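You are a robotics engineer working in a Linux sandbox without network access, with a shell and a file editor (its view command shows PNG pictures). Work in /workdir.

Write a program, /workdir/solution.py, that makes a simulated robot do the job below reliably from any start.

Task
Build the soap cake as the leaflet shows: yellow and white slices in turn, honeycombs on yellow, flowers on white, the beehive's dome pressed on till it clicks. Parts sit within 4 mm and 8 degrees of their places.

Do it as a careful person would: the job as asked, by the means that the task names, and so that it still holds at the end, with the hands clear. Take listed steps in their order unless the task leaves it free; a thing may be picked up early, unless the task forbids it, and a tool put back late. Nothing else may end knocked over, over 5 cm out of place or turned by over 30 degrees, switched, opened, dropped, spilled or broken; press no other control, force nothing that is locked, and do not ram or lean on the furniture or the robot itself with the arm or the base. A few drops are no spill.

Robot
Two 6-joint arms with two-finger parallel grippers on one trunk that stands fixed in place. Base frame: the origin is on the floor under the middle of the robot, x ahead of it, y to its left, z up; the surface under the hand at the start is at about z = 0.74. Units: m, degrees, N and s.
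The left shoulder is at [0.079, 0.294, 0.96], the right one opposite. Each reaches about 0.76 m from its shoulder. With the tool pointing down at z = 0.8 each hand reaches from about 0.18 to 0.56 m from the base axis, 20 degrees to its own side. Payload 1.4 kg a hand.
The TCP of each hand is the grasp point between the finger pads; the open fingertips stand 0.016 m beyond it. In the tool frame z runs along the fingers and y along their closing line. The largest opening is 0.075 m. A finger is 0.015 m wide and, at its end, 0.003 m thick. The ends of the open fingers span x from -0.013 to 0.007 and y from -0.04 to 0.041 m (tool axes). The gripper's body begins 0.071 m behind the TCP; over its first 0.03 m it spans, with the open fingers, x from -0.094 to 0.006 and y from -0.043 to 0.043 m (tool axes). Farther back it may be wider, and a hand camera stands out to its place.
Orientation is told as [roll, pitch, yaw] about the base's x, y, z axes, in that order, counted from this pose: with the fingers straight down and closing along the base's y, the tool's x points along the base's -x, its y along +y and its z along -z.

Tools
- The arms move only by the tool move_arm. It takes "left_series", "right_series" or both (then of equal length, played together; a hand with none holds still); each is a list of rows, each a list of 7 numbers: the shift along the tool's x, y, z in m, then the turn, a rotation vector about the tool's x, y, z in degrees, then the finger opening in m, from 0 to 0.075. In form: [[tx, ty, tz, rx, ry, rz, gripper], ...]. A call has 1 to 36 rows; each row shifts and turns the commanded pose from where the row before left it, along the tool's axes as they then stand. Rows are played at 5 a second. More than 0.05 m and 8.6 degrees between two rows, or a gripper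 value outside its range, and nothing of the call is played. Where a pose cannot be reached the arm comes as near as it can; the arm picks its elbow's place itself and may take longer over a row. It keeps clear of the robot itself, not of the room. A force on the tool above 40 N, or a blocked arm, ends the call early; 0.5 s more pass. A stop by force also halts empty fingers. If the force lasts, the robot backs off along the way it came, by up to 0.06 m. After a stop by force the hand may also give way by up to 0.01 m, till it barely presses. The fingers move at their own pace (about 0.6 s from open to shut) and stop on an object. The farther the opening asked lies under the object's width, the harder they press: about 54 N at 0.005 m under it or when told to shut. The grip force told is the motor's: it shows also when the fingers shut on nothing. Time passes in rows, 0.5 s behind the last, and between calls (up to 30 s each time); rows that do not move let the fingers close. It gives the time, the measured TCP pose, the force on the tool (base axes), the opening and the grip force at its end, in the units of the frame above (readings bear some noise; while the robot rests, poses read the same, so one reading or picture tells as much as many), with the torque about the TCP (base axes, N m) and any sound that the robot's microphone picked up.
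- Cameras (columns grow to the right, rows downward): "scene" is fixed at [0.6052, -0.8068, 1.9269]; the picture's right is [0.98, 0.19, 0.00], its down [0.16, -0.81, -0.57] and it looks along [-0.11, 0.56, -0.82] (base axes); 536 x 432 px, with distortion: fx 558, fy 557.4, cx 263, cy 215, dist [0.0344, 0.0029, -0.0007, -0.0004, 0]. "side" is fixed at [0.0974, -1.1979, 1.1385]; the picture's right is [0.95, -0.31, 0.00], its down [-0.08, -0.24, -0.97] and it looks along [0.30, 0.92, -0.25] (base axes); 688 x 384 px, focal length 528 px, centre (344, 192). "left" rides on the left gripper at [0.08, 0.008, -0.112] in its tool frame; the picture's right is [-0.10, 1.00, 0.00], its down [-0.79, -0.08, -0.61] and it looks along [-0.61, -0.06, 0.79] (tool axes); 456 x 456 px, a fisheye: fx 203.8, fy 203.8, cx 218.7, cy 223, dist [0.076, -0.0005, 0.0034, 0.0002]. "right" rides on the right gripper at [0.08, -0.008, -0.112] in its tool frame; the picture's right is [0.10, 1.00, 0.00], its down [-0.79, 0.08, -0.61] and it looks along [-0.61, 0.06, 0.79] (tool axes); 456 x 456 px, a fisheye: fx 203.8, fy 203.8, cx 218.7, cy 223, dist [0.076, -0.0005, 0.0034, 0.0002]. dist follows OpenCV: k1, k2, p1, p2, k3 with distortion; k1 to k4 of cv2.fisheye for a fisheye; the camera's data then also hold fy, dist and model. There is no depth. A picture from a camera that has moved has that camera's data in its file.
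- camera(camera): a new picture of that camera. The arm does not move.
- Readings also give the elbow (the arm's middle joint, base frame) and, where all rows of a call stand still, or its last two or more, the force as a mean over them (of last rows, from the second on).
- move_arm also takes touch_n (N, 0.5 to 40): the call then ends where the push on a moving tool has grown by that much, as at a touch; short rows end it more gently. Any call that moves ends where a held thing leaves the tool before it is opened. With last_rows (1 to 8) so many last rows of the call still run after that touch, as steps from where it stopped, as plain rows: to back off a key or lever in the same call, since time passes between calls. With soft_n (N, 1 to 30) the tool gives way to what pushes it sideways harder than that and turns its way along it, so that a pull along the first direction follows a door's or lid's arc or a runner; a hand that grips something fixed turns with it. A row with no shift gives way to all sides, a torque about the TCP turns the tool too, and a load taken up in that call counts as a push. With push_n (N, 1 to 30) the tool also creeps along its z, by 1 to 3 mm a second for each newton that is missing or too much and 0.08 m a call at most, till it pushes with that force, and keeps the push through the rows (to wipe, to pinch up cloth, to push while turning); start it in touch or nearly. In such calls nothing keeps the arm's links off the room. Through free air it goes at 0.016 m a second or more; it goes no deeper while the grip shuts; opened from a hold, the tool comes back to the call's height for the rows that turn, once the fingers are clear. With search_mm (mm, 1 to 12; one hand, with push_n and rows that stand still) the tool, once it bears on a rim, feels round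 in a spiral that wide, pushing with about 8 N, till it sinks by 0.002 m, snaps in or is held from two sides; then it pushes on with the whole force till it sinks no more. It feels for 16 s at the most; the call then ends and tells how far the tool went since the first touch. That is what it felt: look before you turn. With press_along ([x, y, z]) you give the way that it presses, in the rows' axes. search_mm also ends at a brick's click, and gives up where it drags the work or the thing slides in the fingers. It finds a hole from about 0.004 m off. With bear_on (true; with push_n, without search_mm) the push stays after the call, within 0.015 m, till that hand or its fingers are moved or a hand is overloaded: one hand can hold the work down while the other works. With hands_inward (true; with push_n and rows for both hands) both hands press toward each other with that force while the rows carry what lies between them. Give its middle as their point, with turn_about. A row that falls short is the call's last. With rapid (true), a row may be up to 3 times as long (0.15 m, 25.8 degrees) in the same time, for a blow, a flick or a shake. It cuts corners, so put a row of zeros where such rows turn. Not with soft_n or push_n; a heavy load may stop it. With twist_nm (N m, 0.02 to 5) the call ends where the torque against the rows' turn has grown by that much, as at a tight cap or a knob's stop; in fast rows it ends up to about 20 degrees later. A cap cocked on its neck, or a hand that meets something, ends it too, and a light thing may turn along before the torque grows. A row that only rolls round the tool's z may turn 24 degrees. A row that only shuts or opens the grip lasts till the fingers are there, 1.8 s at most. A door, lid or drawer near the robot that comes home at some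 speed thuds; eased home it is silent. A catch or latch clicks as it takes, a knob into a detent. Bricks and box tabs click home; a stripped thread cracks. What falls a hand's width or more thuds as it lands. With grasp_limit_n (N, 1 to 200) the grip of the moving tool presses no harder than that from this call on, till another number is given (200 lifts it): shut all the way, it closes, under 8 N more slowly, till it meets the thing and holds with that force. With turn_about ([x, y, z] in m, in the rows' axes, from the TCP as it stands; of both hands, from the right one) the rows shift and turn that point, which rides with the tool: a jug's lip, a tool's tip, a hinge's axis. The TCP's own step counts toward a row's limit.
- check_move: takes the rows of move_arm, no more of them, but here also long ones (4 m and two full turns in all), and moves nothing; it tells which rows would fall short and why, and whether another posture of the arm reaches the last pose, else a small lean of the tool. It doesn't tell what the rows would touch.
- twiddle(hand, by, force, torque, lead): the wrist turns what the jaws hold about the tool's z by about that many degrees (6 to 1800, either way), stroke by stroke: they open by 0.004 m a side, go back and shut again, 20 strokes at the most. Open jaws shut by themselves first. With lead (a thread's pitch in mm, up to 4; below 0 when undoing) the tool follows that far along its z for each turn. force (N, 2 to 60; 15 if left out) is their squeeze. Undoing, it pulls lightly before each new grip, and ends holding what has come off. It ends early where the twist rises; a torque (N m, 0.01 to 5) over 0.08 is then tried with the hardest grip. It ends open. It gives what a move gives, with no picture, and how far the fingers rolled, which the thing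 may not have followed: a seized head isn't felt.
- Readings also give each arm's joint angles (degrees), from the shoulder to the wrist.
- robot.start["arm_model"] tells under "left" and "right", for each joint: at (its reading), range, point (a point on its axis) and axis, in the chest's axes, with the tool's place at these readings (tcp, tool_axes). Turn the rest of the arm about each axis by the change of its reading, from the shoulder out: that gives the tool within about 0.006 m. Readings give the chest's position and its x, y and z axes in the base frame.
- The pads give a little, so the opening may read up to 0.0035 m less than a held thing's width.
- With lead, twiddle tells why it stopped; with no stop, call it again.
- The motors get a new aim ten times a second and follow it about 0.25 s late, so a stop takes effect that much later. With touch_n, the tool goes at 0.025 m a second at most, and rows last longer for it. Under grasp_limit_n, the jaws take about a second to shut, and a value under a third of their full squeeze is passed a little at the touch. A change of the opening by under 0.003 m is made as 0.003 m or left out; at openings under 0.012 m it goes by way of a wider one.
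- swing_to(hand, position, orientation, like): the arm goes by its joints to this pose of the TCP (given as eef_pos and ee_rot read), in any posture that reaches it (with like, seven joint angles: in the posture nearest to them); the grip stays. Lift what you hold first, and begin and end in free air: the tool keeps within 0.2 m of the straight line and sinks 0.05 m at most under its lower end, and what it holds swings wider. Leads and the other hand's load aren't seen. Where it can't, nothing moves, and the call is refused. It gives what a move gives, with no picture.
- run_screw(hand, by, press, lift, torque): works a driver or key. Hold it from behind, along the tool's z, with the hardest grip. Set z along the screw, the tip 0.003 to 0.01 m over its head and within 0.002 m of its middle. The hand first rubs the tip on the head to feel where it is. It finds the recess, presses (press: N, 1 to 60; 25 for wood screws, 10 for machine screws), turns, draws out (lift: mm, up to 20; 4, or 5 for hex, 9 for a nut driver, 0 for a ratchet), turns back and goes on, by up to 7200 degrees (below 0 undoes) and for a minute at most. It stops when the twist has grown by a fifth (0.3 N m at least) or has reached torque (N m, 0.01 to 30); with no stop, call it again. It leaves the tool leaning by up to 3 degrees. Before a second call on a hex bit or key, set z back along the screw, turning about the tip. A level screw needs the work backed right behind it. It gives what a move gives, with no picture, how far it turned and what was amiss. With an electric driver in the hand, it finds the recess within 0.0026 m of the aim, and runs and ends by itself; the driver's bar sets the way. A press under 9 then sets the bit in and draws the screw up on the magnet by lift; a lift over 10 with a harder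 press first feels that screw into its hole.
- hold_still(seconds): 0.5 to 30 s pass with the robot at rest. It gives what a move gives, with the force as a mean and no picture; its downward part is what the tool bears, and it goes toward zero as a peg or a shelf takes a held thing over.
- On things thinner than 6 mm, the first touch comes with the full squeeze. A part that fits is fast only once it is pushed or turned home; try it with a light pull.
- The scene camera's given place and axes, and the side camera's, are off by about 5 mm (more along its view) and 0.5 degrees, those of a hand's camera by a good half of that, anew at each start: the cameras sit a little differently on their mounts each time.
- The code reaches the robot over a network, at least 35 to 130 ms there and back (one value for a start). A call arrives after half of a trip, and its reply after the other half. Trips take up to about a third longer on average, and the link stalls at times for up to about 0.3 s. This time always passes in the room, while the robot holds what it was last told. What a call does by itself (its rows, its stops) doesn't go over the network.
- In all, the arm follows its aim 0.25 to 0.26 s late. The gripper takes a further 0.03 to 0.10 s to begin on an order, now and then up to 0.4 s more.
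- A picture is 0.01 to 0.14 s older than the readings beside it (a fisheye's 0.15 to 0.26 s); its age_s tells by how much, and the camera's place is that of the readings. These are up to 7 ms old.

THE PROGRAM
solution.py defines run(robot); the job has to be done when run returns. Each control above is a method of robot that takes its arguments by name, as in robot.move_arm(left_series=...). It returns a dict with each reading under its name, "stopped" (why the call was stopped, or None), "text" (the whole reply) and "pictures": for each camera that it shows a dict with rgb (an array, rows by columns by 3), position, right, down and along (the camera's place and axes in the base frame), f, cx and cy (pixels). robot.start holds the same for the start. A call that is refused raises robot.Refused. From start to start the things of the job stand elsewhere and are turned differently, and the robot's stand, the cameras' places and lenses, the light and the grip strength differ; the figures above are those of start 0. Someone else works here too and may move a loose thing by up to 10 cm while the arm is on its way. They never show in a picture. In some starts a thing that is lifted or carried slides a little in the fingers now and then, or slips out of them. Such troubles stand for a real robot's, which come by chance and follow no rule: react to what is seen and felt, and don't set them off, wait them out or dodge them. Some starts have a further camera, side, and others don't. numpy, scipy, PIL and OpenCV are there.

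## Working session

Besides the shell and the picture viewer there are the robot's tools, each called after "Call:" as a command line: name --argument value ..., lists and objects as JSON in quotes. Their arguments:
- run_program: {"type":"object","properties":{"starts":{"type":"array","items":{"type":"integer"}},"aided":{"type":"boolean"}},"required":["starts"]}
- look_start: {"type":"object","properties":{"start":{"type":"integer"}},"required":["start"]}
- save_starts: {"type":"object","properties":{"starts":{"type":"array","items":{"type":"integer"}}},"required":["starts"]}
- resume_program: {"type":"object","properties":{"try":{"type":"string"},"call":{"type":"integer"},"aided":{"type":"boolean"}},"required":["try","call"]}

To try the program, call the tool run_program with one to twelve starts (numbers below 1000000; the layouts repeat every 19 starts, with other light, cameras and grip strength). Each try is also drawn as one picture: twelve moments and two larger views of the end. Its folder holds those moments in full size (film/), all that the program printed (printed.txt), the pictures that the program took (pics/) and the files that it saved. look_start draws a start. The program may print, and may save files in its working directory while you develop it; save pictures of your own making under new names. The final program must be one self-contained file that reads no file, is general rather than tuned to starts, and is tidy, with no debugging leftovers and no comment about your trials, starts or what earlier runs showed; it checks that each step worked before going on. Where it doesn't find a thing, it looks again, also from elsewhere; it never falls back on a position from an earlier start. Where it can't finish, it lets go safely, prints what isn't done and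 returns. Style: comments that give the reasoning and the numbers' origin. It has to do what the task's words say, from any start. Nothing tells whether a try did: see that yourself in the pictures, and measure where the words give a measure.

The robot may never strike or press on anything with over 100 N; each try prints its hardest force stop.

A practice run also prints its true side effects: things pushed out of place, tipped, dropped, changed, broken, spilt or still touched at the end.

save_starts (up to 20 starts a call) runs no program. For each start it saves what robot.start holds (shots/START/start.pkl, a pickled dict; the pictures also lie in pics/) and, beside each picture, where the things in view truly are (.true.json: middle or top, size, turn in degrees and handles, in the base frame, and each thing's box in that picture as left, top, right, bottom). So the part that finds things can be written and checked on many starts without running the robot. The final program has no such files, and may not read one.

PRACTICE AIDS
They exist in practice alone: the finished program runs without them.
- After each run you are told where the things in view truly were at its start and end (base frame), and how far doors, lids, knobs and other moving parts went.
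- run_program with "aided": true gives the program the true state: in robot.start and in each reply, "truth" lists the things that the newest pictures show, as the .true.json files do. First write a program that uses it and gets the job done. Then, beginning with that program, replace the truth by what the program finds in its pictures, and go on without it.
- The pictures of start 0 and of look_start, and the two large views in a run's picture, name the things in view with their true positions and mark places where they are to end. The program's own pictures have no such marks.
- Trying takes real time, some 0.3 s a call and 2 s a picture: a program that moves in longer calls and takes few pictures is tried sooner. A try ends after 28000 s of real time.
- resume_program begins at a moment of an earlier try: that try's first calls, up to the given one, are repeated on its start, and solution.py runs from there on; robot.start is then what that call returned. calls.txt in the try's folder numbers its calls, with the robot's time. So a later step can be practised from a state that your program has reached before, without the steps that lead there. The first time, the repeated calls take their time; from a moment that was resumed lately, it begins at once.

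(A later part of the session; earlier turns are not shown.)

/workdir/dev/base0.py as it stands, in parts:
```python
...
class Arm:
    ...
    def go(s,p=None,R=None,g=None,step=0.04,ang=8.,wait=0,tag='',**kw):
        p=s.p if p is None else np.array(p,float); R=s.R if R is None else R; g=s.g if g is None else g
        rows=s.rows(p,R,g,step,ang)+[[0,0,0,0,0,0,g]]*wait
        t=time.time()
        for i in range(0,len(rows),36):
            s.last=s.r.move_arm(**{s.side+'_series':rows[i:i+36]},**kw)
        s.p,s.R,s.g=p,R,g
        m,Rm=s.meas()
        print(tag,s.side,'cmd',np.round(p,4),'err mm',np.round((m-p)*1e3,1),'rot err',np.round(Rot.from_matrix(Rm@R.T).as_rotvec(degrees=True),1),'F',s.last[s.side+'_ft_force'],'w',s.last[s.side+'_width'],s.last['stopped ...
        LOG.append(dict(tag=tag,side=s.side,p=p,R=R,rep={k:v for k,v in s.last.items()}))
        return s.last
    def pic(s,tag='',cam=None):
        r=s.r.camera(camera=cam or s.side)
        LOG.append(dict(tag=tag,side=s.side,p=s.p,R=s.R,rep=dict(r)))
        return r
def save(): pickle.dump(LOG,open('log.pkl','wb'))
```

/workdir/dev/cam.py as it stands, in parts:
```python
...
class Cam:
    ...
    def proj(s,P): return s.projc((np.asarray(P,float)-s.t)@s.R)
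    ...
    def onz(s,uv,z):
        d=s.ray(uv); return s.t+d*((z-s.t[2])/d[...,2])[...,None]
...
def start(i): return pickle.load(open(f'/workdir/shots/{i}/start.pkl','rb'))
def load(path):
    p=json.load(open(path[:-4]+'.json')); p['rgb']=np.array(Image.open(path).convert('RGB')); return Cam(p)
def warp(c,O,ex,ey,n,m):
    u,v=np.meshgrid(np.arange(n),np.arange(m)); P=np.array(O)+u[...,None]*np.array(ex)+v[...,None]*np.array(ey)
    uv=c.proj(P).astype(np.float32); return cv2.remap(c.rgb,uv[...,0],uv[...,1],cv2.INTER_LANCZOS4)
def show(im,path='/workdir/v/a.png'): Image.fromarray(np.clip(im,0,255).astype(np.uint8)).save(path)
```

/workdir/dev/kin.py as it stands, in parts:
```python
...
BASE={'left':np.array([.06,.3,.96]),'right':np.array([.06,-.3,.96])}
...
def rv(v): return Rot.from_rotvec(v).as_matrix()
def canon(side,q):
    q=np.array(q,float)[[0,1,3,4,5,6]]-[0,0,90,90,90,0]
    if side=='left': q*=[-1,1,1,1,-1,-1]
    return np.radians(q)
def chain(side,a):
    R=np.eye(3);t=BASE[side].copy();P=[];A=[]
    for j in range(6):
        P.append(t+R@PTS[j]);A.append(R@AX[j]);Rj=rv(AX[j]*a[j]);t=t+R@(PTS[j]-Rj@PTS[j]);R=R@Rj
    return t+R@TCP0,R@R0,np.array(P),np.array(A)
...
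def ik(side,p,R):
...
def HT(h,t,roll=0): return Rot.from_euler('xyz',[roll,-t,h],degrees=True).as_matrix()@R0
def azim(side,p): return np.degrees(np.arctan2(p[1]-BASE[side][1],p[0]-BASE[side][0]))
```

View /workdir/v/a.png

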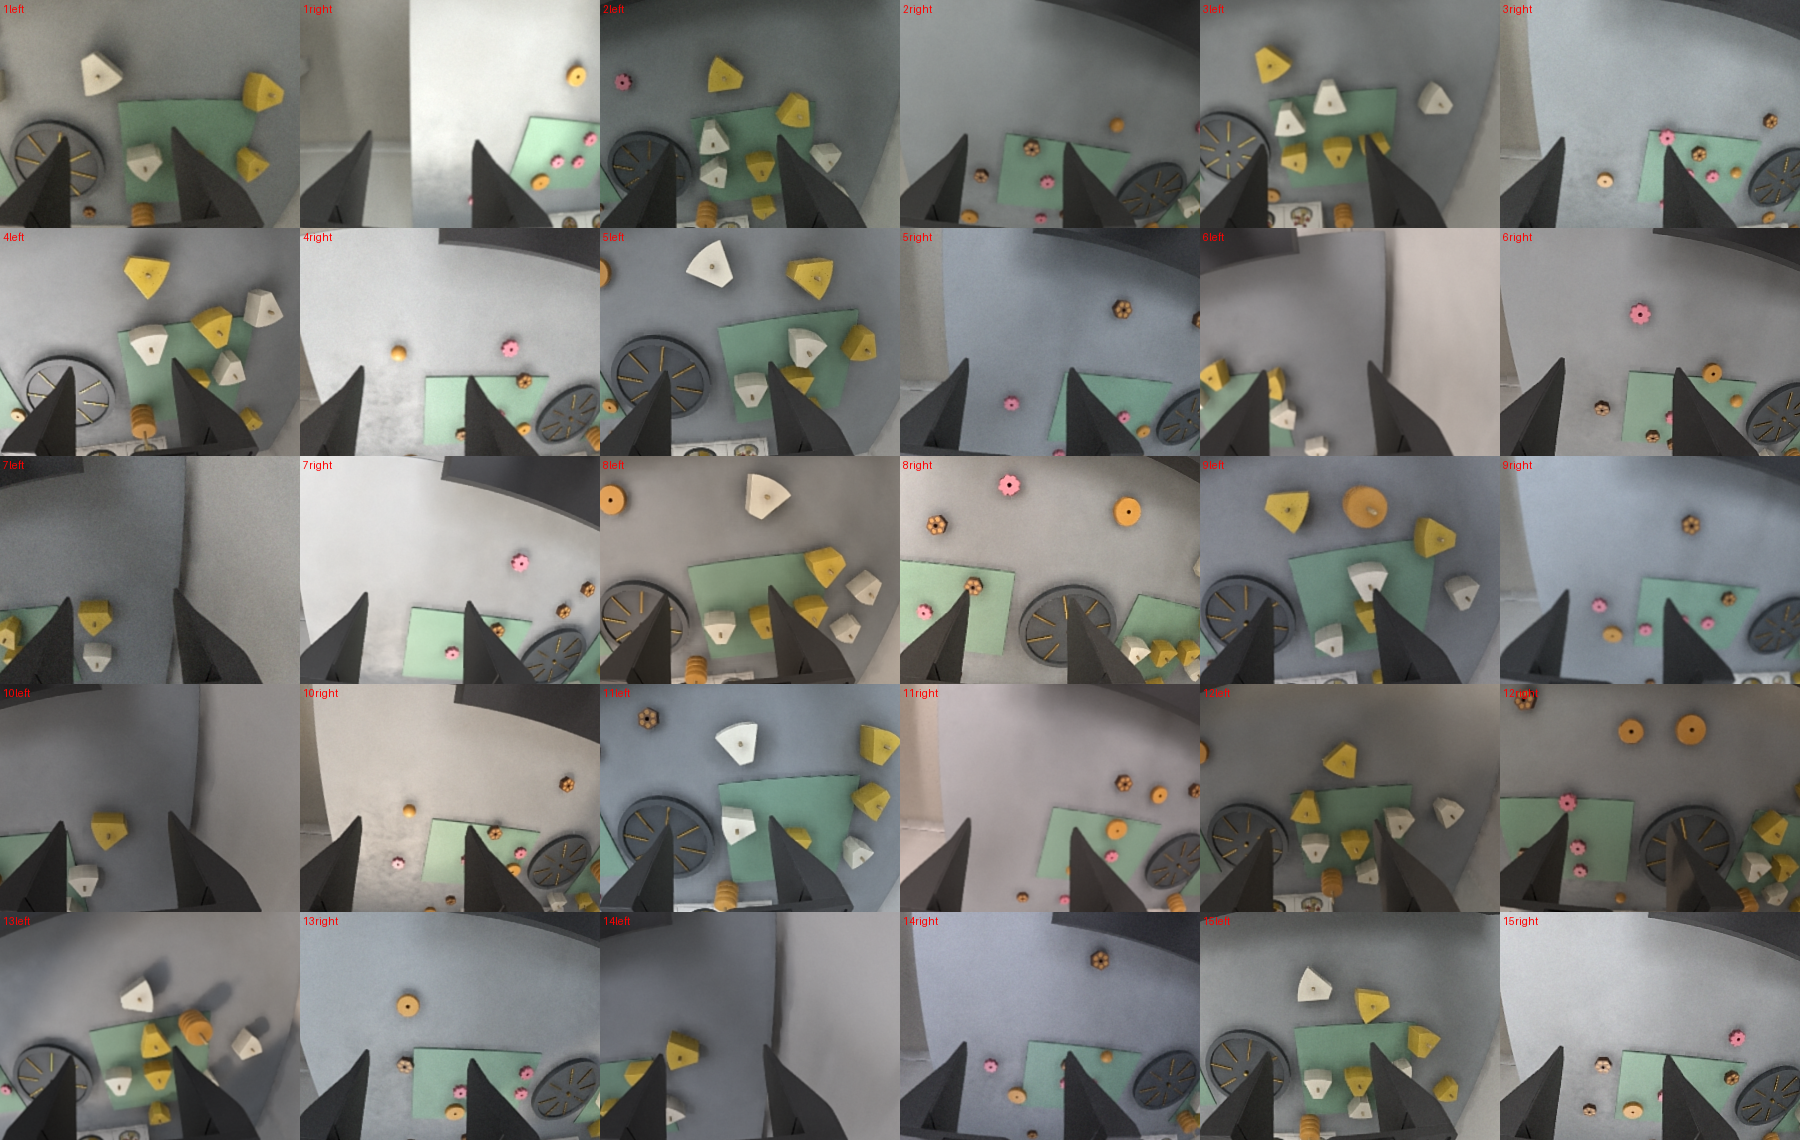

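```bash
cd /workdir
cat > dev/e0.py <<'E'
from cam import *
from kin import *
from scipy.optimize import least_squares
from scipy.ndimage import map_coordinates
np.set_printoptions(precision=2,suppress=True,linewidth=170)
LOG=pickle.load(open('../runs/004_start0/log.pkl','rb'))
V=[]
for e in LOG:
    r=e['rep'];s=e['side']
    if e['tag']=='mv': last=r
    if e['tag']=='cal':
        c=Cam(r['pictures'][s]);c.side=s;c.rep=last;V.append(c)
C=np.array([.49,.055,0])
def model(g):
    P=[];T=[];K=[]
    for k in range(8):
        a=np.radians(22.5+45*k);u=np.array([np.cos(a),np.sin(a),0])
        for r in np.linspace(.04,.08,9): P.append(C+u*r+[0,0,g[0]]);T.append(u);K.append(0)
    for j,(r,z) in enumerate([(.102,.74),(.102,g[1]),(g[2],g[1]),(g[2],g[3])]):
        for a in np.linspace(0,2*np.pi,72,endpoint=False):
            P.append(C+[r*np.cos(a),r*np.sin(a),z]);T.append([-np.sin(a),np.cos(a),0]);K.append(j+1)
    return np.array(P),np.array(T),np.array(K)
def draw(c,P,path):
    im=cv2.resize(c.rgb,None,fx=4,fy=4,interpolation=cv2.INTER_CUBIC)
    for u in c.proj(P): cv2.circle(im,tuple(np.round((u+.5)*4).astype(int)),1,(255,0,0),-1)
    return im
if __name__=='__main__':
    P,T,K=model([.753,.757,.088,.75])
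    ims=[draw(V[i],P,'')[0:1000:2,300:1500:2] for i in (0,5,13,24,30,38)]
    show(np.vstack([np.hstack(ims[:3]),np.hstack(ims[3:])]))
E
cd dev; python3 e0.py
```

```text
(no output)
```

View /workdir/v/a.png

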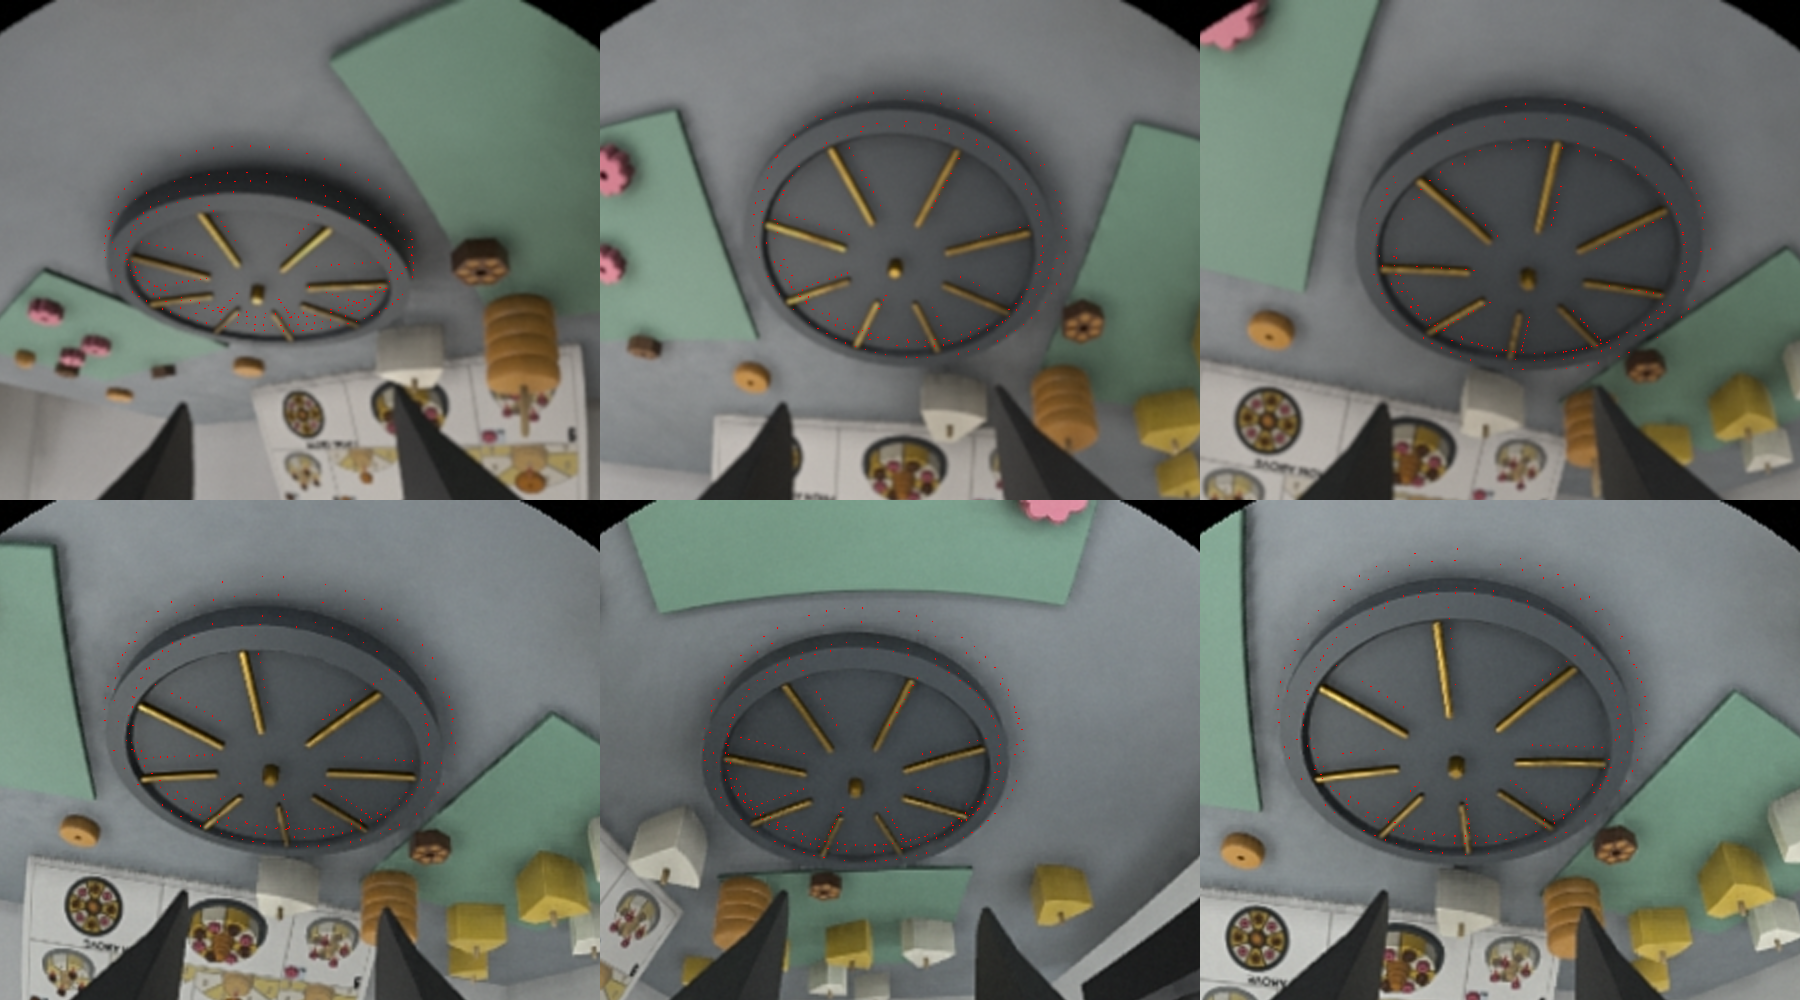

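```bash
cd /workdir; cat > dev/e1.py <<'E'
from e0 import *
import time
def prep(c,gam=1.0):
    im=(c.rgb.astype(np.float32)/255)**gam
    im=cv2.resize(im,None,fx=2,fy=2,interpolation=cv2.INTER_CUBIC);im=cv2.GaussianBlur(im,(0,0),1.2)
    gx=cv2.Sobel(im,cv2.CV_32F,1,0,scale=1/4);gy=cv2.Sobel(im,cv2.CV_32F,0,1,scale=1/4)
    gold=(im[...,0]-im[...,2])/(im.sum(2)+.1);gold=gold-cv2.GaussianBlur(gold,(0,0),8)
    c.F=np.dstack([(gx*gx).sum(2),(gx*gy).sum(2),(gy*gy).sum(2),gold])
def resp(c,uv,n,kind):
    m=(uv*2+.5).astype(np.float32);F=cv2.remap(c.F,m[...,0],m[...,1],cv2.INTER_LINEAR)
    a,b=n[:,0,None],n[:,1,None]
    al=np.sqrt(np.maximum(F[...,0]*a*a+2*F[...,1]*a*b+F[...,2]*b*b,0));ac=np.sqrt(np.maximum(F[...,0]+F[...,2]-al*al,0))
    return np.where(kind[:,None],np.maximum(F[...,3],0)/.04,np.maximum(al-.7*ac,0)/.012)
def samples(c,P,T):
    u=c.proj(P);t=c.proj(P+T*1e-3)-u;t/=np.linalg.norm(t,axis=1,keepdims=True);return u,np.stack([-t[:,1],t[:,0]],1)
def coarse(c,u,n,kind,r=16):
    g=np.stack(np.meshgrid(np.arange(-r,r+1.),np.arange(-r,r+1.)),-1).reshape(-1,2)
    s=resp(c,u[:,None]+g,n,kind);s=(s/(1+s)).mean(0);return g[s.argmax()],s.max()
def assoc(c,u,n,kind,sig):
    d=np.arange(-3*sig-1,3*sig+1.01,.5);s=resp(c,u[:,None]+n[:,None]*d[:,None],n,kind)
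    pk=(s[:,1:-1]>s[:,:-2])&(s[:,1:-1]>=s[:,2:]);q=s[:,1:-1]**2/(1+s[:,1:-1]**2)
    k=(pk*q*np.exp(-.5*(d[1:-1]/sig)**2)).argmax(1);i=np.arange(len(u));a,b,e=s[i,k],s[i,k+1],s[i,k+2]
    off=d[k+1]+.25*(a-e)/np.minimum(a-2*b+e,-1e-6)
    return u+n*off[:,None],q[i,k]*pk[i,k]
def move(c,x,base):
    c.R=rv(x[:3])@base[0];c.t=base[1]+x[3:]
def vis(c,P,K):
    d=c.t-P;rad=(P-C)*[1,1,0];out=(d*rad).sum(1)>0
    u=c.proj(P)
    return np.where(K==1,out,np.where(K==4,(d*rad).sum(1)<-.2*np.linalg.norm(rad,axis=1)*np.linalg.norm(d[:,:2],axis=1),True))&(np.hypot(*(u-228).T)<225)&((u[:,1]<190)|(np.abs(u[:,0]-220)<40))
g=np.array([.753,.757,.088,.75])
for c in V:
    prep(c);c.R0=c.R.copy();c.t0=c.t.copy();c.x=np.zeros(6)
    P,T,K=model(g);m=vis(c,P,K);u,n=samples(c,P[m],T[m]);sh,sc=coarse(c,u,n,K[m]==0)
    c.x=least_squares(lambda x:(move(c,x,(c.R0,c.t0)),np.r_[(c.proj(P[m])-u-sh).ravel()/5,x[:3]/.05,x[3:]/.006])[1],c.x).x;move(c,c.x,(c.R0,c.t0))
for sig in (3,2.5,2,2,1.5,1.5,1,1,1):
    obs=[]
    for c in V:
        P,T,K=model(g);m=vis(c,P,K);u,n=samples(c,P[m],T[m]);o,w=assoc(c,u,n,K[m]==0,sig)
        def f(x,P=P,c=c,m=m,o=o,n=n,w=w): move(c,x,(c.R0,c.t0));return ((c.proj(P[m])-o)*n).sum(1)*np.sqrt(w)
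        r=least_squares(f,c.x,loss='cauchy',f_scale=sig/3);c.x=r.x;move(c,c.x,(c.R0,c.t0));obs.append(f);c.rms=np.median(np.abs(r.fun));c.J=r.jac
    if sig<2.2:
        H=np.zeros((4,4));b=np.zeros(4)
        for c,f in zip(V,obs):
            r=f(c.x);Jg=np.array([(f(c.x,model(g+1e-5*e)[0])-r)/1e-5 for e in np.eye(4)]).T;Jx=np.array([(f(c.x+1e-6*e)-r)/1e-6 for e in np.eye(6)]).T
            w=1/np.sqrt(1+(r/(sig/3))**2);Jg*=w[:,None];Jx*=w[:,None];Jr=Jg-Jx@np.linalg.lstsq(Jx,Jg,rcond=None)[0];H+=Jr.T@Jr;b+=Jr.T@(r*w);f(c.x)
        g=g-np.linalg.solve(H,b)
    print(sig,g*1e3,np.mean([c.rms for c in V]))
pickle.dump([(c.side,c.rep,c.R0,c.t0,c.R,c.t,c.J.T@c.J) for c in V],open('cal0.pkl','wb'))
for c in V[::3]: print(c.side,np.degrees(c.x[:3]),c.x[3:]*1e3,round(c.rms,2))
P,T,K=model(g)
ims=[]
for i in (0,5,13,24,30,38):
    c=V[i];im=cv2.resize(c.rgb,None,fx=2,fy=2,interpolation=cv2.INTER_CUBIC)
    for u in c.proj(P[vis(c,P,K)]): im[int(round(u[1]*2+.5)),int(round(u[0]*2+.5))]=(255,0,0)
    ims.append(im[80:500,150:750])
show(np.vstack([np.hstack(ims[:3]),np.hstack(ims[3:])]))
E
cd dev; time python3 e1.py
```

```text
3 [753. 757.  88. 750.] 0.5812223104506615
2.5 [753. 757.  88. 750.] 0.48523770295797686
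2 [753.37 757.44  88.74 749.67] 0.4061742148191096
2 [753.27 757.33  89.29 749.13] 0.328560157035557
1.5 [753.16 757.13  89.53 748.79] 0.26144785363853074
1.5 [753.12 757.06  89.62 748.67] 0.23181778382118046
1 [753.11 757.04  89.66 748.61] 0.20218219534997403
1 [753.1  757.01  89.68 748.57] 0.1985220894711586
1 [753.09 757.    89.69 748.56] 0.1853269315724272
left [0.74 2.2  0.69] [-3.07  1.02 -0.4 ] 0.24
left [1.21 1.86 0.85] [-0.81  1.89  1.91] 0.15
left [1.24 1.3  0.71] [ 1.23  1.62 -2.08] 0.17
left [1.35 1.81 0.58] [-1.08  0.05 -0.32] 0.14
left [1.18 2.08 0.76] [-1.94  3.22 -0.89] 0.2
left [1.15 2.02 0.81] [-1.22  3.8  -1.47] 0.15
left [1.29 0.97 0.76] [ 2.1   1.54 -1.07] 0.14
left [1.52 0.8  0.59] [ 0.11 -0.27 -1.84] 0.1
right [-1.52  0.34 -0.96] [-10.21   6.    -5.56] 0.45
right [ 1.04 -0.15 -1.08] [-11.07   2.23  -5.39] 0.16
right [-0.26  1.28 -1.6 ] [ -6.3  -12.31   1.49] 0.15
right [ 0.95  0.11 -1.15] [-11.06   0.86   0.53] 0.15
right [ 0.17  1.33 -1.77] [ -9.33 -12.73   0.1 ] 0.12
right [ 0.45  1.18 -1.35] [-10.82 -11.36  -1.36] 0.14
right [-0.12  1.38 -1.67] [ -3.5  -14.8    0.11] 0.16
real	0m11.704s
user	0m10.013s
sys	0m1.375s
```

```bash
cd /workdir/dev; cat > e2.py <<'E'
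from kin import *
import pickle
np.set_printoptions(precision=2,suppress=True,linewidth=170)
D=pickle.load(open('cal0.pkl','rb'))
def feats(side,rep,R0_,t0,prev,opts):
    a=canon(side,rep[side+'_joint angles']);p,R,P,A=chain(side,a)
    J=np.vstack([A.T,np.cross(A,t0-P).T])
    com=[(P[1]+P[2])/2,(P[2]+P[3])/2,P[4]+R@[0,0,.05]];ms=[1.4,1.0,1.0]
    tau=np.zeros(6)
    for j in range(1,6):
        for k in range(3):
            if j<=k+1 or k==2: tau[j]+=A[j]@np.cross(com[k]-P[j],[0,0,-9.81*ms[k]])
    F=[J*np.radians(2)];nm=['off']*6
    F.append(np.block([[R*np.radians(.4),np.zeros((3,3))],[np.zeros((3,3)),R*.003]]));nm+=['mount']*6
    if 'g' in opts: F.append((J*tau)[:,1:5]*np.radians([.3,.3,1,1]));nm+=['g']*4
    if 'b' in opts: F.append(J*np.sign(a-prev)*np.radians(.5));nm+=['b']*6
    if 's' in opts: F.append(J*(a-[0,.5,0,-1,0,0])*.02);nm+=['s']*6
    if 'base' in opts: F.append(np.vstack([np.hstack([np.eye(3)*.01,np.zeros((3,3))]),np.hstack([np.cross(np.eye(3),t0-BASE[side]).T*.01,np.eye(3)*.003])]));nm+=['base']*6
    if 'len' in opts: F.append(np.vstack([np.zeros((3,3)),np.array([P[2]-P[1],P[3]-P[2],p-P[4]]).T*.01]));nm+=['len']*3
    return np.hstack(F),a,nm,J
for side in ('left','right'):
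  for opts in ([],['g'],['b'],['s'],['base'],['len'],['g','b'],['g','base'],['g','b','base'],['g','b','s','base','len']):
    X=[];Y=[];W=[];prev=np.zeros(6);JJ=[];FF=[]
    for s,rep,Ra,ta,Rb,tb,H in D:
        if s!=side: continue
        F,prev,nm,J=feats(s,rep,Ra,ta,prev,opts)
        y=np.r_[Rot.from_matrix(Rb@Ra.T).as_rotvec(),tb-ta]
        # express at plate centre
        M=np.eye(6);M[3:,:3]=np.cross(np.eye(3),np.array([.49,.055,.75])-ta).T
        X.append(M@F);Y.append(M@y)
    X=np.array(X);Y=np.array(Y);S=np.r_[[np.radians(.25)]*3,.0005,.0005,.0005]
    w=np.ones(len(X))
    for it in range(5):
        A=(X/S[:,None]*w[:,None,None]).reshape(-1,X.shape[2]);b=(Y/S*w[:,None]).ravel()
        x=np.linalg.solve(A.T@A+np.eye(A.shape[1]),A.T@b);r=Y-X@x;w=1/np.sqrt(1+((r/S)**2).mean(1)/4)
    mad=1.48*np.median(np.abs(r),0)
    print(side,opts,np.degrees(mad[:3]),mad[3:]*1e3)
    if len(opts) in(0,3): print('    ',{n:x[np.array(nm)==n] for n in dict.fromkeys(nm)})
E
python3 e2.py
```

```text
left [] [0.31 0.44 0.21] [1.29 0.62 1.64]
     {'off': array([ 0.17, -0.03,  0.38,  0.18, -0.35, -0.16]), 'mount': array([ 0.51,  1.95,  0.04, -0.96, -0.35,  0.02])}
left ['g'] [0.26 0.18 0.21] [1.04 0.77 0.87]
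left ['b'] [0.21 0.23 0.16] [0.8  0.74 0.64]
left ['s'] [0.27 0.14 0.21] [1.1  0.64 0.86]
left ['base'] [0.16 0.17 0.17] [1.01 1.06 0.7 ]
left ['len'] [0.24 0.27 0.22] [0.9  0.97 0.77]
left ['g', 'b'] [0.23 0.17 0.14] [0.93 0.81 0.51]
left ['g', 'base'] [0.17 0.15 0.16] [1.02 1.   0.73]
left ['g', 'b', 'base'] [0.15 0.13 0.14] [0.82 0.73 0.29]
     {'off': array([ 0.07,  0.37, -0.36,  0.59, -0.12, -0.33]), 'mount': array([ 0.55,  0.01, -0.  , -0.01, -0.21, -0.2 ]), 'g': array([-0.07,  0.28,  0.61,  0.66]), 'b': array([-0.18, -0.1 ,  0.09, -0.04, -0.04, -0.21]), 'base': array([ 1.21, -0.24,  0.02,  0.89,  0.09,  0.26])}
left ['g', 'b', 's', 'base', 'len'] [0.15 0.11 0.1 ] [0.68 0.8  0.29]
right [] [0.21 0.33 0.34] [0.76 1.1  0.67]
     {'off': array([-0.2 , -0.07,  0.61, -0.44, -0.16,  0.72]), 'mount': array([-0.56,  0.4 , -0.09,  2.23,  0.57, -3.11])}
right ['g'] [0.22 0.31 0.27] [0.64 1.01 0.5 ]
right ['b'] [0.2  0.25 0.24] [0.42 0.93 0.44]
right ['s'] [0.2  0.28 0.22] [0.47 0.98 0.52]
right ['base'] [0.24 0.21 0.33] [0.65 1.23 0.97]
right ['len'] [0.2  0.32 0.34] [0.82 1.09 0.44]
right ['g', 'b'] [0.16 0.27 0.17] [0.45 0.98 0.43]
right ['g', 'base'] [0.2  0.2  0.23] [0.64 1.04 0.75]
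right ['g', 'b', 'base'] [0.1  0.14 0.19] [0.43 0.93 0.5 ]
     {'off': array([-0.08,  0.15,  0.57, -0.37, -0.22,  0.88]), 'mount': array([-0.96, -0.37,  0.05,  2.37,  0.25, -2.22]), 'g': array([-0.  , -0.44,  0.51,  0.98]), 'b': array([-0.03, -0.08, -0.02, -0.12, -0.21, -0.19]), 'base': array([-0.67, -0.65, -0.02, -0.33, -0.77,  0.7 ])}
right ['g', 'b', 's', 'base', 'len'] [0.12 0.19 0.1 ] [0.47 0.68 0.39]
```

```bash
cd /workdir/dev; python3 -c "
from cam import *
import glob
s=Cam(start(5)['pictures']['scene'])
for n,u,z in [('hive',(370,257),.77),('ringA',(218,221),.75),('ringB',(318,260),.755),('dome',(364,286),.75)]: print(n,s.onz(np.array(u),z).round(3))
for t in json.load(open('../shots/5/pics/000_scene.true.json'))['things']: print(t['name'][:8],t['centre'],t['yaw'],s.onz((np.array(t['box'][:2])+t['box'][2:])/2,t['centre'][2]).round(3)[:2])
"
```

```text
hive [ 0.648 -0.068  0.77 ]
ringA [0.265 0.013 0.75 ]
ringB [ 0.536 -0.089  0.755]
dome [ 0.646 -0.147  0.75 ]
cake pla [0.49, 0.055, 0.752] -90.0 [0.495 0.046]
soap hon [0.25, -0.265, 0.747] 156.0 [ 0.251 -0.266]
goat mil [0.295, 0.195, 0.767] -146.0 [0.302 0.18 ]
soap flo [0.635, -0.299, 0.747] -77.0 [ 0.637 -0.302]
turmeric [0.442, 0.447, 0.773] 0.0 [0.448 0.433]
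turmeric [0.319, 0.332, 0.767] 73.0 [0.332 0.327]
soap hon [0.556, -0.204, 0.753] -125.0 [ 0.557 -0.207]
goat mil [0.524, 0.231, 0.773] 178.0 [0.529 0.224]
goat mil [0.711, 0.394, 0.767] 149.0 [0.712 0.38 ]
turmeric [0.519, 0.322, 0.773] -177.0 [0.525 0.313]
soap hon [0.698, -0.232, 0.747] 148.0 [ 0.699 -0.237]
goat mil [0.443, 0.329, 0.773] 164.0 [0.446 0.32 ]
soap flo [0.466, -0.437, 0.747] -21.0 [ 0.467 -0.44 ]
soap flo [0.485, -0.237, 0.753] -95.0 [ 0.487 -0.239]
turmeric [0.615, 0.358, 0.773] -172.0 [0.62  0.344]
soap hon [0.231, -0.081, 0.747] -46.0 [ 0.235 -0.083]
```

```bash
cd /workdir; cat dev/base0.py dev/kin.py > dev/base1.py; sed -i "s/        print(tag,s.side,'cmd'/        if tag[:1]=='f' or s.last['stopped'] or np.linalg.norm(m-p)>.012: print(tag,s.side,'cmd'/" dev/base1.py; cp dev/base1.py solution.py; cat >> solution.py <<'E'
def look(A,X,tilts,dists,dh,tag,up=.45):
    X=np.array(X)
    for th,d,h in zip(tilts,dists,dh):
        Rr=HT(azim(A.side,X)+h,th); l=Rr@np.array([-.77+up*1.2,0,1.]); cam=X-l/np.linalg.norm(l)*d; p=cam-Rr@[.08,0,-.112]
        a=ik(A.side,p,Rr)
        if a is None or cam[2]<.79 or p[2]<.79: print('skip',tag,th,p,cam); continue
        A.go(p+[0,0,.04],Rr,step=.03) if np.linalg.norm(p-A.p)>.08 and ik(A.side,p+[0,0,.04],Rr) is not None else 0
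        A.go(p,Rr,wait=2,tag='mv',step=.03); A.pic(tag)
def run(robot):
    L=Arm(robot,'left'); R=Arm(robot,'right')
    for g in (.075,.05,.03,.015,0):
        L.go([.36,.1,.9],HT(0,0),g=g,wait=3,tag='mv'); L.pic('fing')
    R.go([.34,-.25,.98],HT(40,50))
    for g in (.075,.05,.03,.015,0):
        R.go(g=g,wait=3,tag='mv'); R.pic('fing')
    R.go([.36,-.04,.99],HT(80,72),g=.075,wait=3,tag='mv'); R.pic('grip')
    L.go(g=.075,wait=4,tag='mv'); R.pic('grip')
    L.go([.36,.14,.9],HT(0,0)); L.go([.36,.14,.9],HT(-80,0),wait=3,tag='mv'); R.pic('grip')
    L.go([.36,.14,.9],HT(80,0),wait=3,tag='mv'); R.pic('grip')
    L.go([.36,.2,.93],HT(0,0))
    R.go([.4,-.2,.95],HT(20,30))
    look(R,[.485,-.237,.755],[0,25,50],[.17,.13,.11],[0,20,-20],'flower')
    look(R,[.556,-.204,.755],[10,30,55],[.17,.13,.11],[0,20,-20],'honey')
    look(R,[.536,-.087,.755],[10,30,55],[.17,.13,.11],[0,10,-10],'ring')
    look(R,[.645,-.144,.755],[30,45,55],[.17,.14,.12],[-10,-10,-15],'dome')
    R.go(R.p+[-.05,0,.1],HT(20,40))
    look(R,[.645,-.063,.79],[30,45,58],[.22,.19,.17],[0,0,0],'hive',.5)
    R.go([.4,-.2,.93],HT(20,30))
    look(R,[.262,.018,.75],[0,30,50],[.17,.13,.12],[0,10,-10],'ringA') 
    R.go([.35,-.3,.95],HT(0,10))
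    look(L,[.295,.195,.77],[0,10,10],[.21,.2,.2],[0,50,-50],'white')
    look(L,[.442,.447,.78],[0,25,40],[.22,.19,.17],[0,30,-30],'yellow',.55)
    look(L,[.524,.231,.78],[10,30,50],[.22,.19,.17],[0,30,-20],'white',.55)
    look(L,[.49,.055,.755],[10,30,55],[.17,.14,.12],[-20,-20,-20],'plate',.55)
    save()
E
```

```text
(no output)
```

Call:
run_program --starts '[5]'

```text
start 5: the program ran to its end; ended at 101 s after 85 calls; force stops 0; side effects: none; picture: runs/005_start5/film.png
truly, at the start (base frame, m): cake plate middle [0.49, 0.055, 0.752], turned -90.0 degrees; soap honeycomb middle [0.25, -0.265, 0.747], turned 156.0 degrees; goat milk soap slice middle [0.295, 0.195, 0.767], turned -146.0 degrees; soap flower middle [0.635, -0.299, 0.747], turned -77.0 degrees; turmeric soap slice middle [0.442, 0.447, 0.773], turned 0.0 degrees; turmeric soap slice middle [0.319, 0.332, 0.767], turned 73.0 degrees; soap honeycomb middle [0.556, -0.204, 0.753], turned -125.0 degrees; goat milk soap slice middle [0.524, 0.231, 0.773], turned 178.0 degrees; goat milk soap slice middle [0.711, 0.394, 0.767], turned 149.0 degrees; turmeric soap slice middle [0.519, 0.322, 0.773], turned -177.0 degrees; soap honeycomb middle [0.698, -0.232, 0.747], turned 148.0 degrees; goat milk soap slice middle [0.443, 0.329, 0.773], turned 164.0 degrees; soap flower middle [0.466, -0.437, 0.747], turned -21.0 degrees; soap flower middle [0.485, -0.237, 0.753], turned -95.0 degrees; turmeric soap slice middle [0.615, 0.358, 0.773], turned -172.0 degrees; soap honeycomb middle [0.231, -0.081, 0.747], turned -46.0 degrees
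truly, at the end (base frame, m): cake plate middle [0.49, 0.055, 0.752], turned -90.0 degrees; soap honeycomb middle [0.25, -0.265, 0.747], turned 156.0 degrees; goat milk soap slice middle [0.295, 0.195, 0.767], turned -146.0 degrees; soap flower middle [0.635, -0.299, 0.747], turned -77.0 degrees; turmeric soap slice middle [0.442, 0.447, 0.773], turned 0.0 degrees; turmeric soap slice middle [0.319, 0.332, 0.767], turned 73.0 degrees; soap honeycomb middle [0.556, -0.204, 0.753], turned -125.0 degrees; goat milk soap slice middle [0.524, 0.231, 0.773], turned 178.0 degrees; goat milk soap slice middle [0.711, 0.394, 0.767], turned 149.0 degrees; turmeric soap slice middle [0.519, 0.322, 0.773], turned -177.0 degrees; soap honeycomb middle [0.698, -0.232, 0.747], turned 148.0 degrees; goat milk soap slice middle [0.443, 0.329, 0.773], turned 164.0 degrees; soap flower middle [0.466, -0.437, 0.747], turned -21.0 degrees; soap flower middle [0.485, -0.237, 0.753], turned -95.0 degrees; turmeric soap slice middle [0.615, 0.358, 0.773], turned -172.0 degrees; soap honeycomb middle [0.231, -0.081, 0.747], turned -46.0 degrees
skip flower 25 [ 0.52007543 -0.21800958  0.78981033] [ 0.41469192 -0.27506597  0.85750735]
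skip honey 10 [ 0.58735604 -0.19793109  0.81513392] [ 0.49091265 -0.21659755  0.91154053]
skip ring 10 [ 0.56515235 -0.07395494  0.81513392] [ 0.47548697 -0.11407831  0.91154053]
skip dome 30 [ 0.65440989 -0.14318809  0.82243082] [ 0.52959161 -0.15395774  0.87942567]
 right cmd [ 0.662  -0.1425  0.8467] err mm [7.7 3.9 8.5] rot err [ 0.3 -2.7  0.2] F [-4.2, -1.7, 0.1] w 0.0749 None [] 1.1s
skip hive 30 [ 0.63101106 -0.06866731  0.90240042] [ 0.51489608 -0.11570877  0.95939526]
 right cmd [0.2845 0.0534 0.8437] err mm [ 11.8 -23.3   9.8] rot err [ 2.4 -2.9 -3.4] F [-3.1, -4.0, -0.7] w 0.0749 None [] 2.0s
mv right cmd [0.2845 0.0534 0.8037] err mm [ 11.3 -23.4  49.9] rot err [ 2.3 -2.9 -3.3] F [-2.5, -3.0, -0.3] w 0.0749 None [] 0.9s
skip ringA 30 [0.27600006 0.05192546 0.7881542 ] [ 0.2282092  -0.0638831   0.84514904]
mv right cmd [0.2825 0.0404 0.7939] err mm [  8.7 -25.7  45.2] rot err [ 1.  -1.7 -2.5] F [1.3, 1.4, -1.0] w 0.0749 None [] 1.4s
 right cmd [ 0.35 -0.3   0.95] err mm [ -6.  -28.7  39.3] rot err [ 2.1 -4.3 -4. ] F [-1.7, 0.2, -1.0] w 0.0749 None [] 1.3s
skip yellow 0 [0.49421258 0.46709228 0.88668096] [0.41954997 0.43836085 0.99868096]
skip white 10 [0.56017244 0.22562091 0.894775  ] [0.46300769 0.24006998 0.99118161]
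skip plate 10 [0.52273568 0.01643616 0.82177918] [0.45916425 0.09132566 0.91818579]
```

```bash
cd /workdir/dev; cat > ld.py <<'E'
from cam import *
from kin import *
np.set_printoptions(precision=3,suppress=True,linewidth=170)
def views(run):
    V=[];last=None
    for e in pickle.load(open(f'/workdir/runs/{run}/log.pkl','rb')):
        r=e['rep']
        if 'time_s' in r: last=r
        else:
            for s,p in r['pictures'].items():
                c=Cam(p);c.side=s;c.rep=last;c.tag=e['tag'];V.append(c)
    return V
def mont(ims,n):
    h=max(i.shape[0] for i in ims);w=max(i.shape[1] for i in ims);M=np.zeros((h*((len(ims)+n-1)//n),w*n,3),np.uint8)
    for k,i in enumerate(ims): M[k//n*h:k//n*h+i.shape[0],k%n*w:k%n*w+i.shape[1]]=i
    return M
def up(im,k): return cv2.resize(im,None,fx=k,fy=k,interpolation=cv2.INTER_CUBIC)
E
python3 -c "
from ld import *
V=views('005_start5');print([(i,v.tag) for i,v in enumerate(V)])
G=[v for v in V if v.tag=='grip']
show(mont([up((255*(v.rgb[:330,20:436][::-1,::-1]/255)**.7).astype(np.uint8),2) for v in G],2))
"
```

```text
[(0, 'fing'), (1, 'fing'), (2, 'fing'), (3, 'fing'), (4, 'fing'), (5, 'fing'), (6, 'fing'), (7, 'fing'), (8, 'fing'), (9, 'fing'), (10, 'grip'), (11, 'grip'), (12, 'grip'), (13, 'grip'), (14, 'flower'), (15, 'flower'), (16, 'honey'), (17, 'honey'), (18, 'ring'), (19, 'ring'), (20, 'dome'), (21, 'dome'), (22, 'hive'), (23, 'hive'), (24, 'ringA'), (25, 'ringA'), (26, 'white'), (27, 'white'), (28, 'white'), (29, 'yellow'), (30, 'yellow'), (31, 'white'), (32, 'white'), (33, 'plate'), (34, 'plate')]
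```

View /workdir/v/a.png

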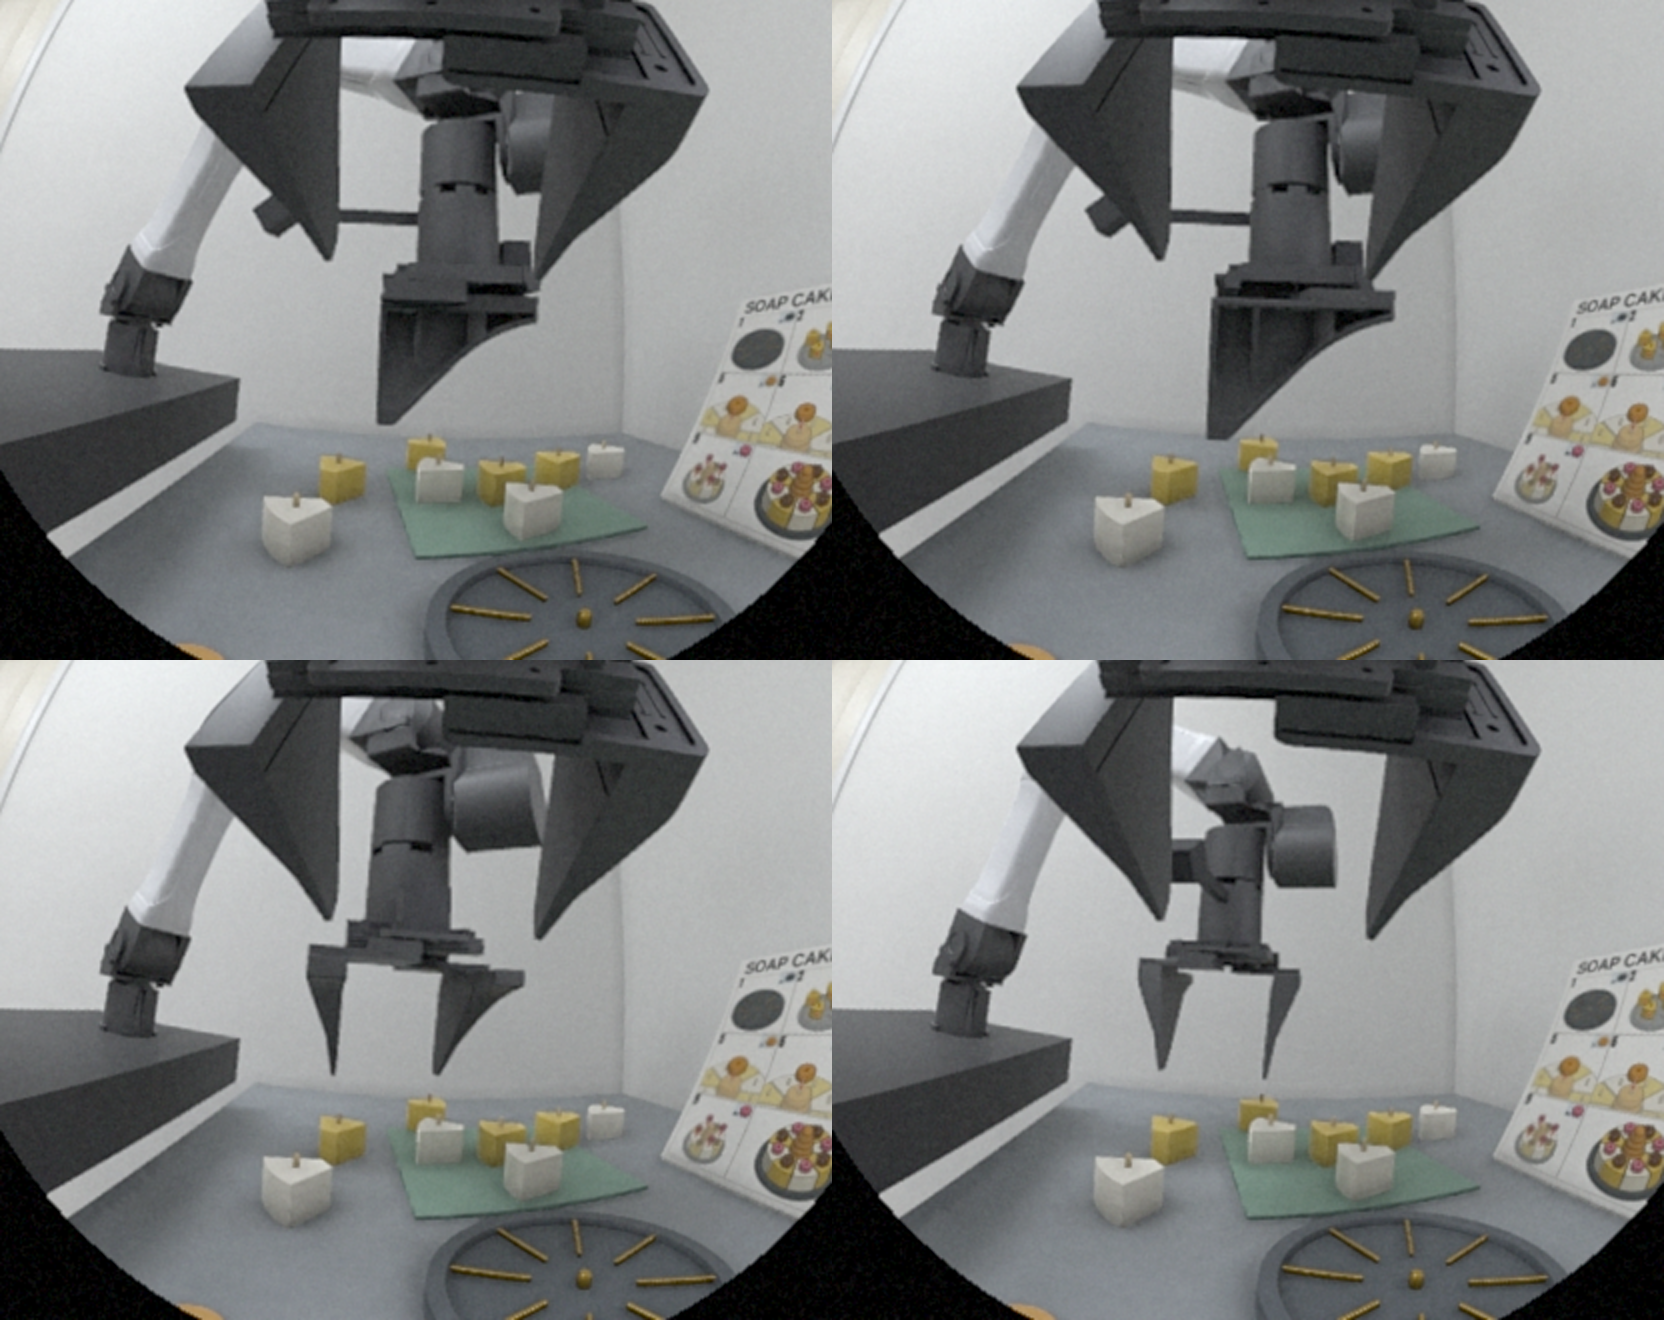

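```bash
cd /workdir/dev; python3 -c "
from ld import *
V=views('005_start5')
X={'flower':[.485,-.237,.755],'honey':[.556,-.204,.755],'ring':[.536,-.087,.755],'dome':[.645,-.144,.755],'hive':[.645,-.063,.79],'ringA':[.262,.018,.75],'yellow':[.442,.447,.78],'plate':[.49,.055,.755],'white':[.524,.231,.78]}
ims=[]
for i in (14,15,16,17,19,20,21,22,23,25,29,30,32,33,34):
    v=V[i];x=np.array(X[v.tag]);d=x-v.t;d/=np.linalg.norm(d);ex=np.cross(d,[0,0,1]);ex/=np.linalg.norm(ex);ey=np.cross(d,ex);s={'hive':.13,'yellow':.11,'white':.11,'plate':.12}.get(v.tag,.075)/360
    ims.append(warp(v,x-180*s*(ex+ey),ex*s,ey*s,360,360))
show(mont(ims,5))
"
```

```text
(no output)
```

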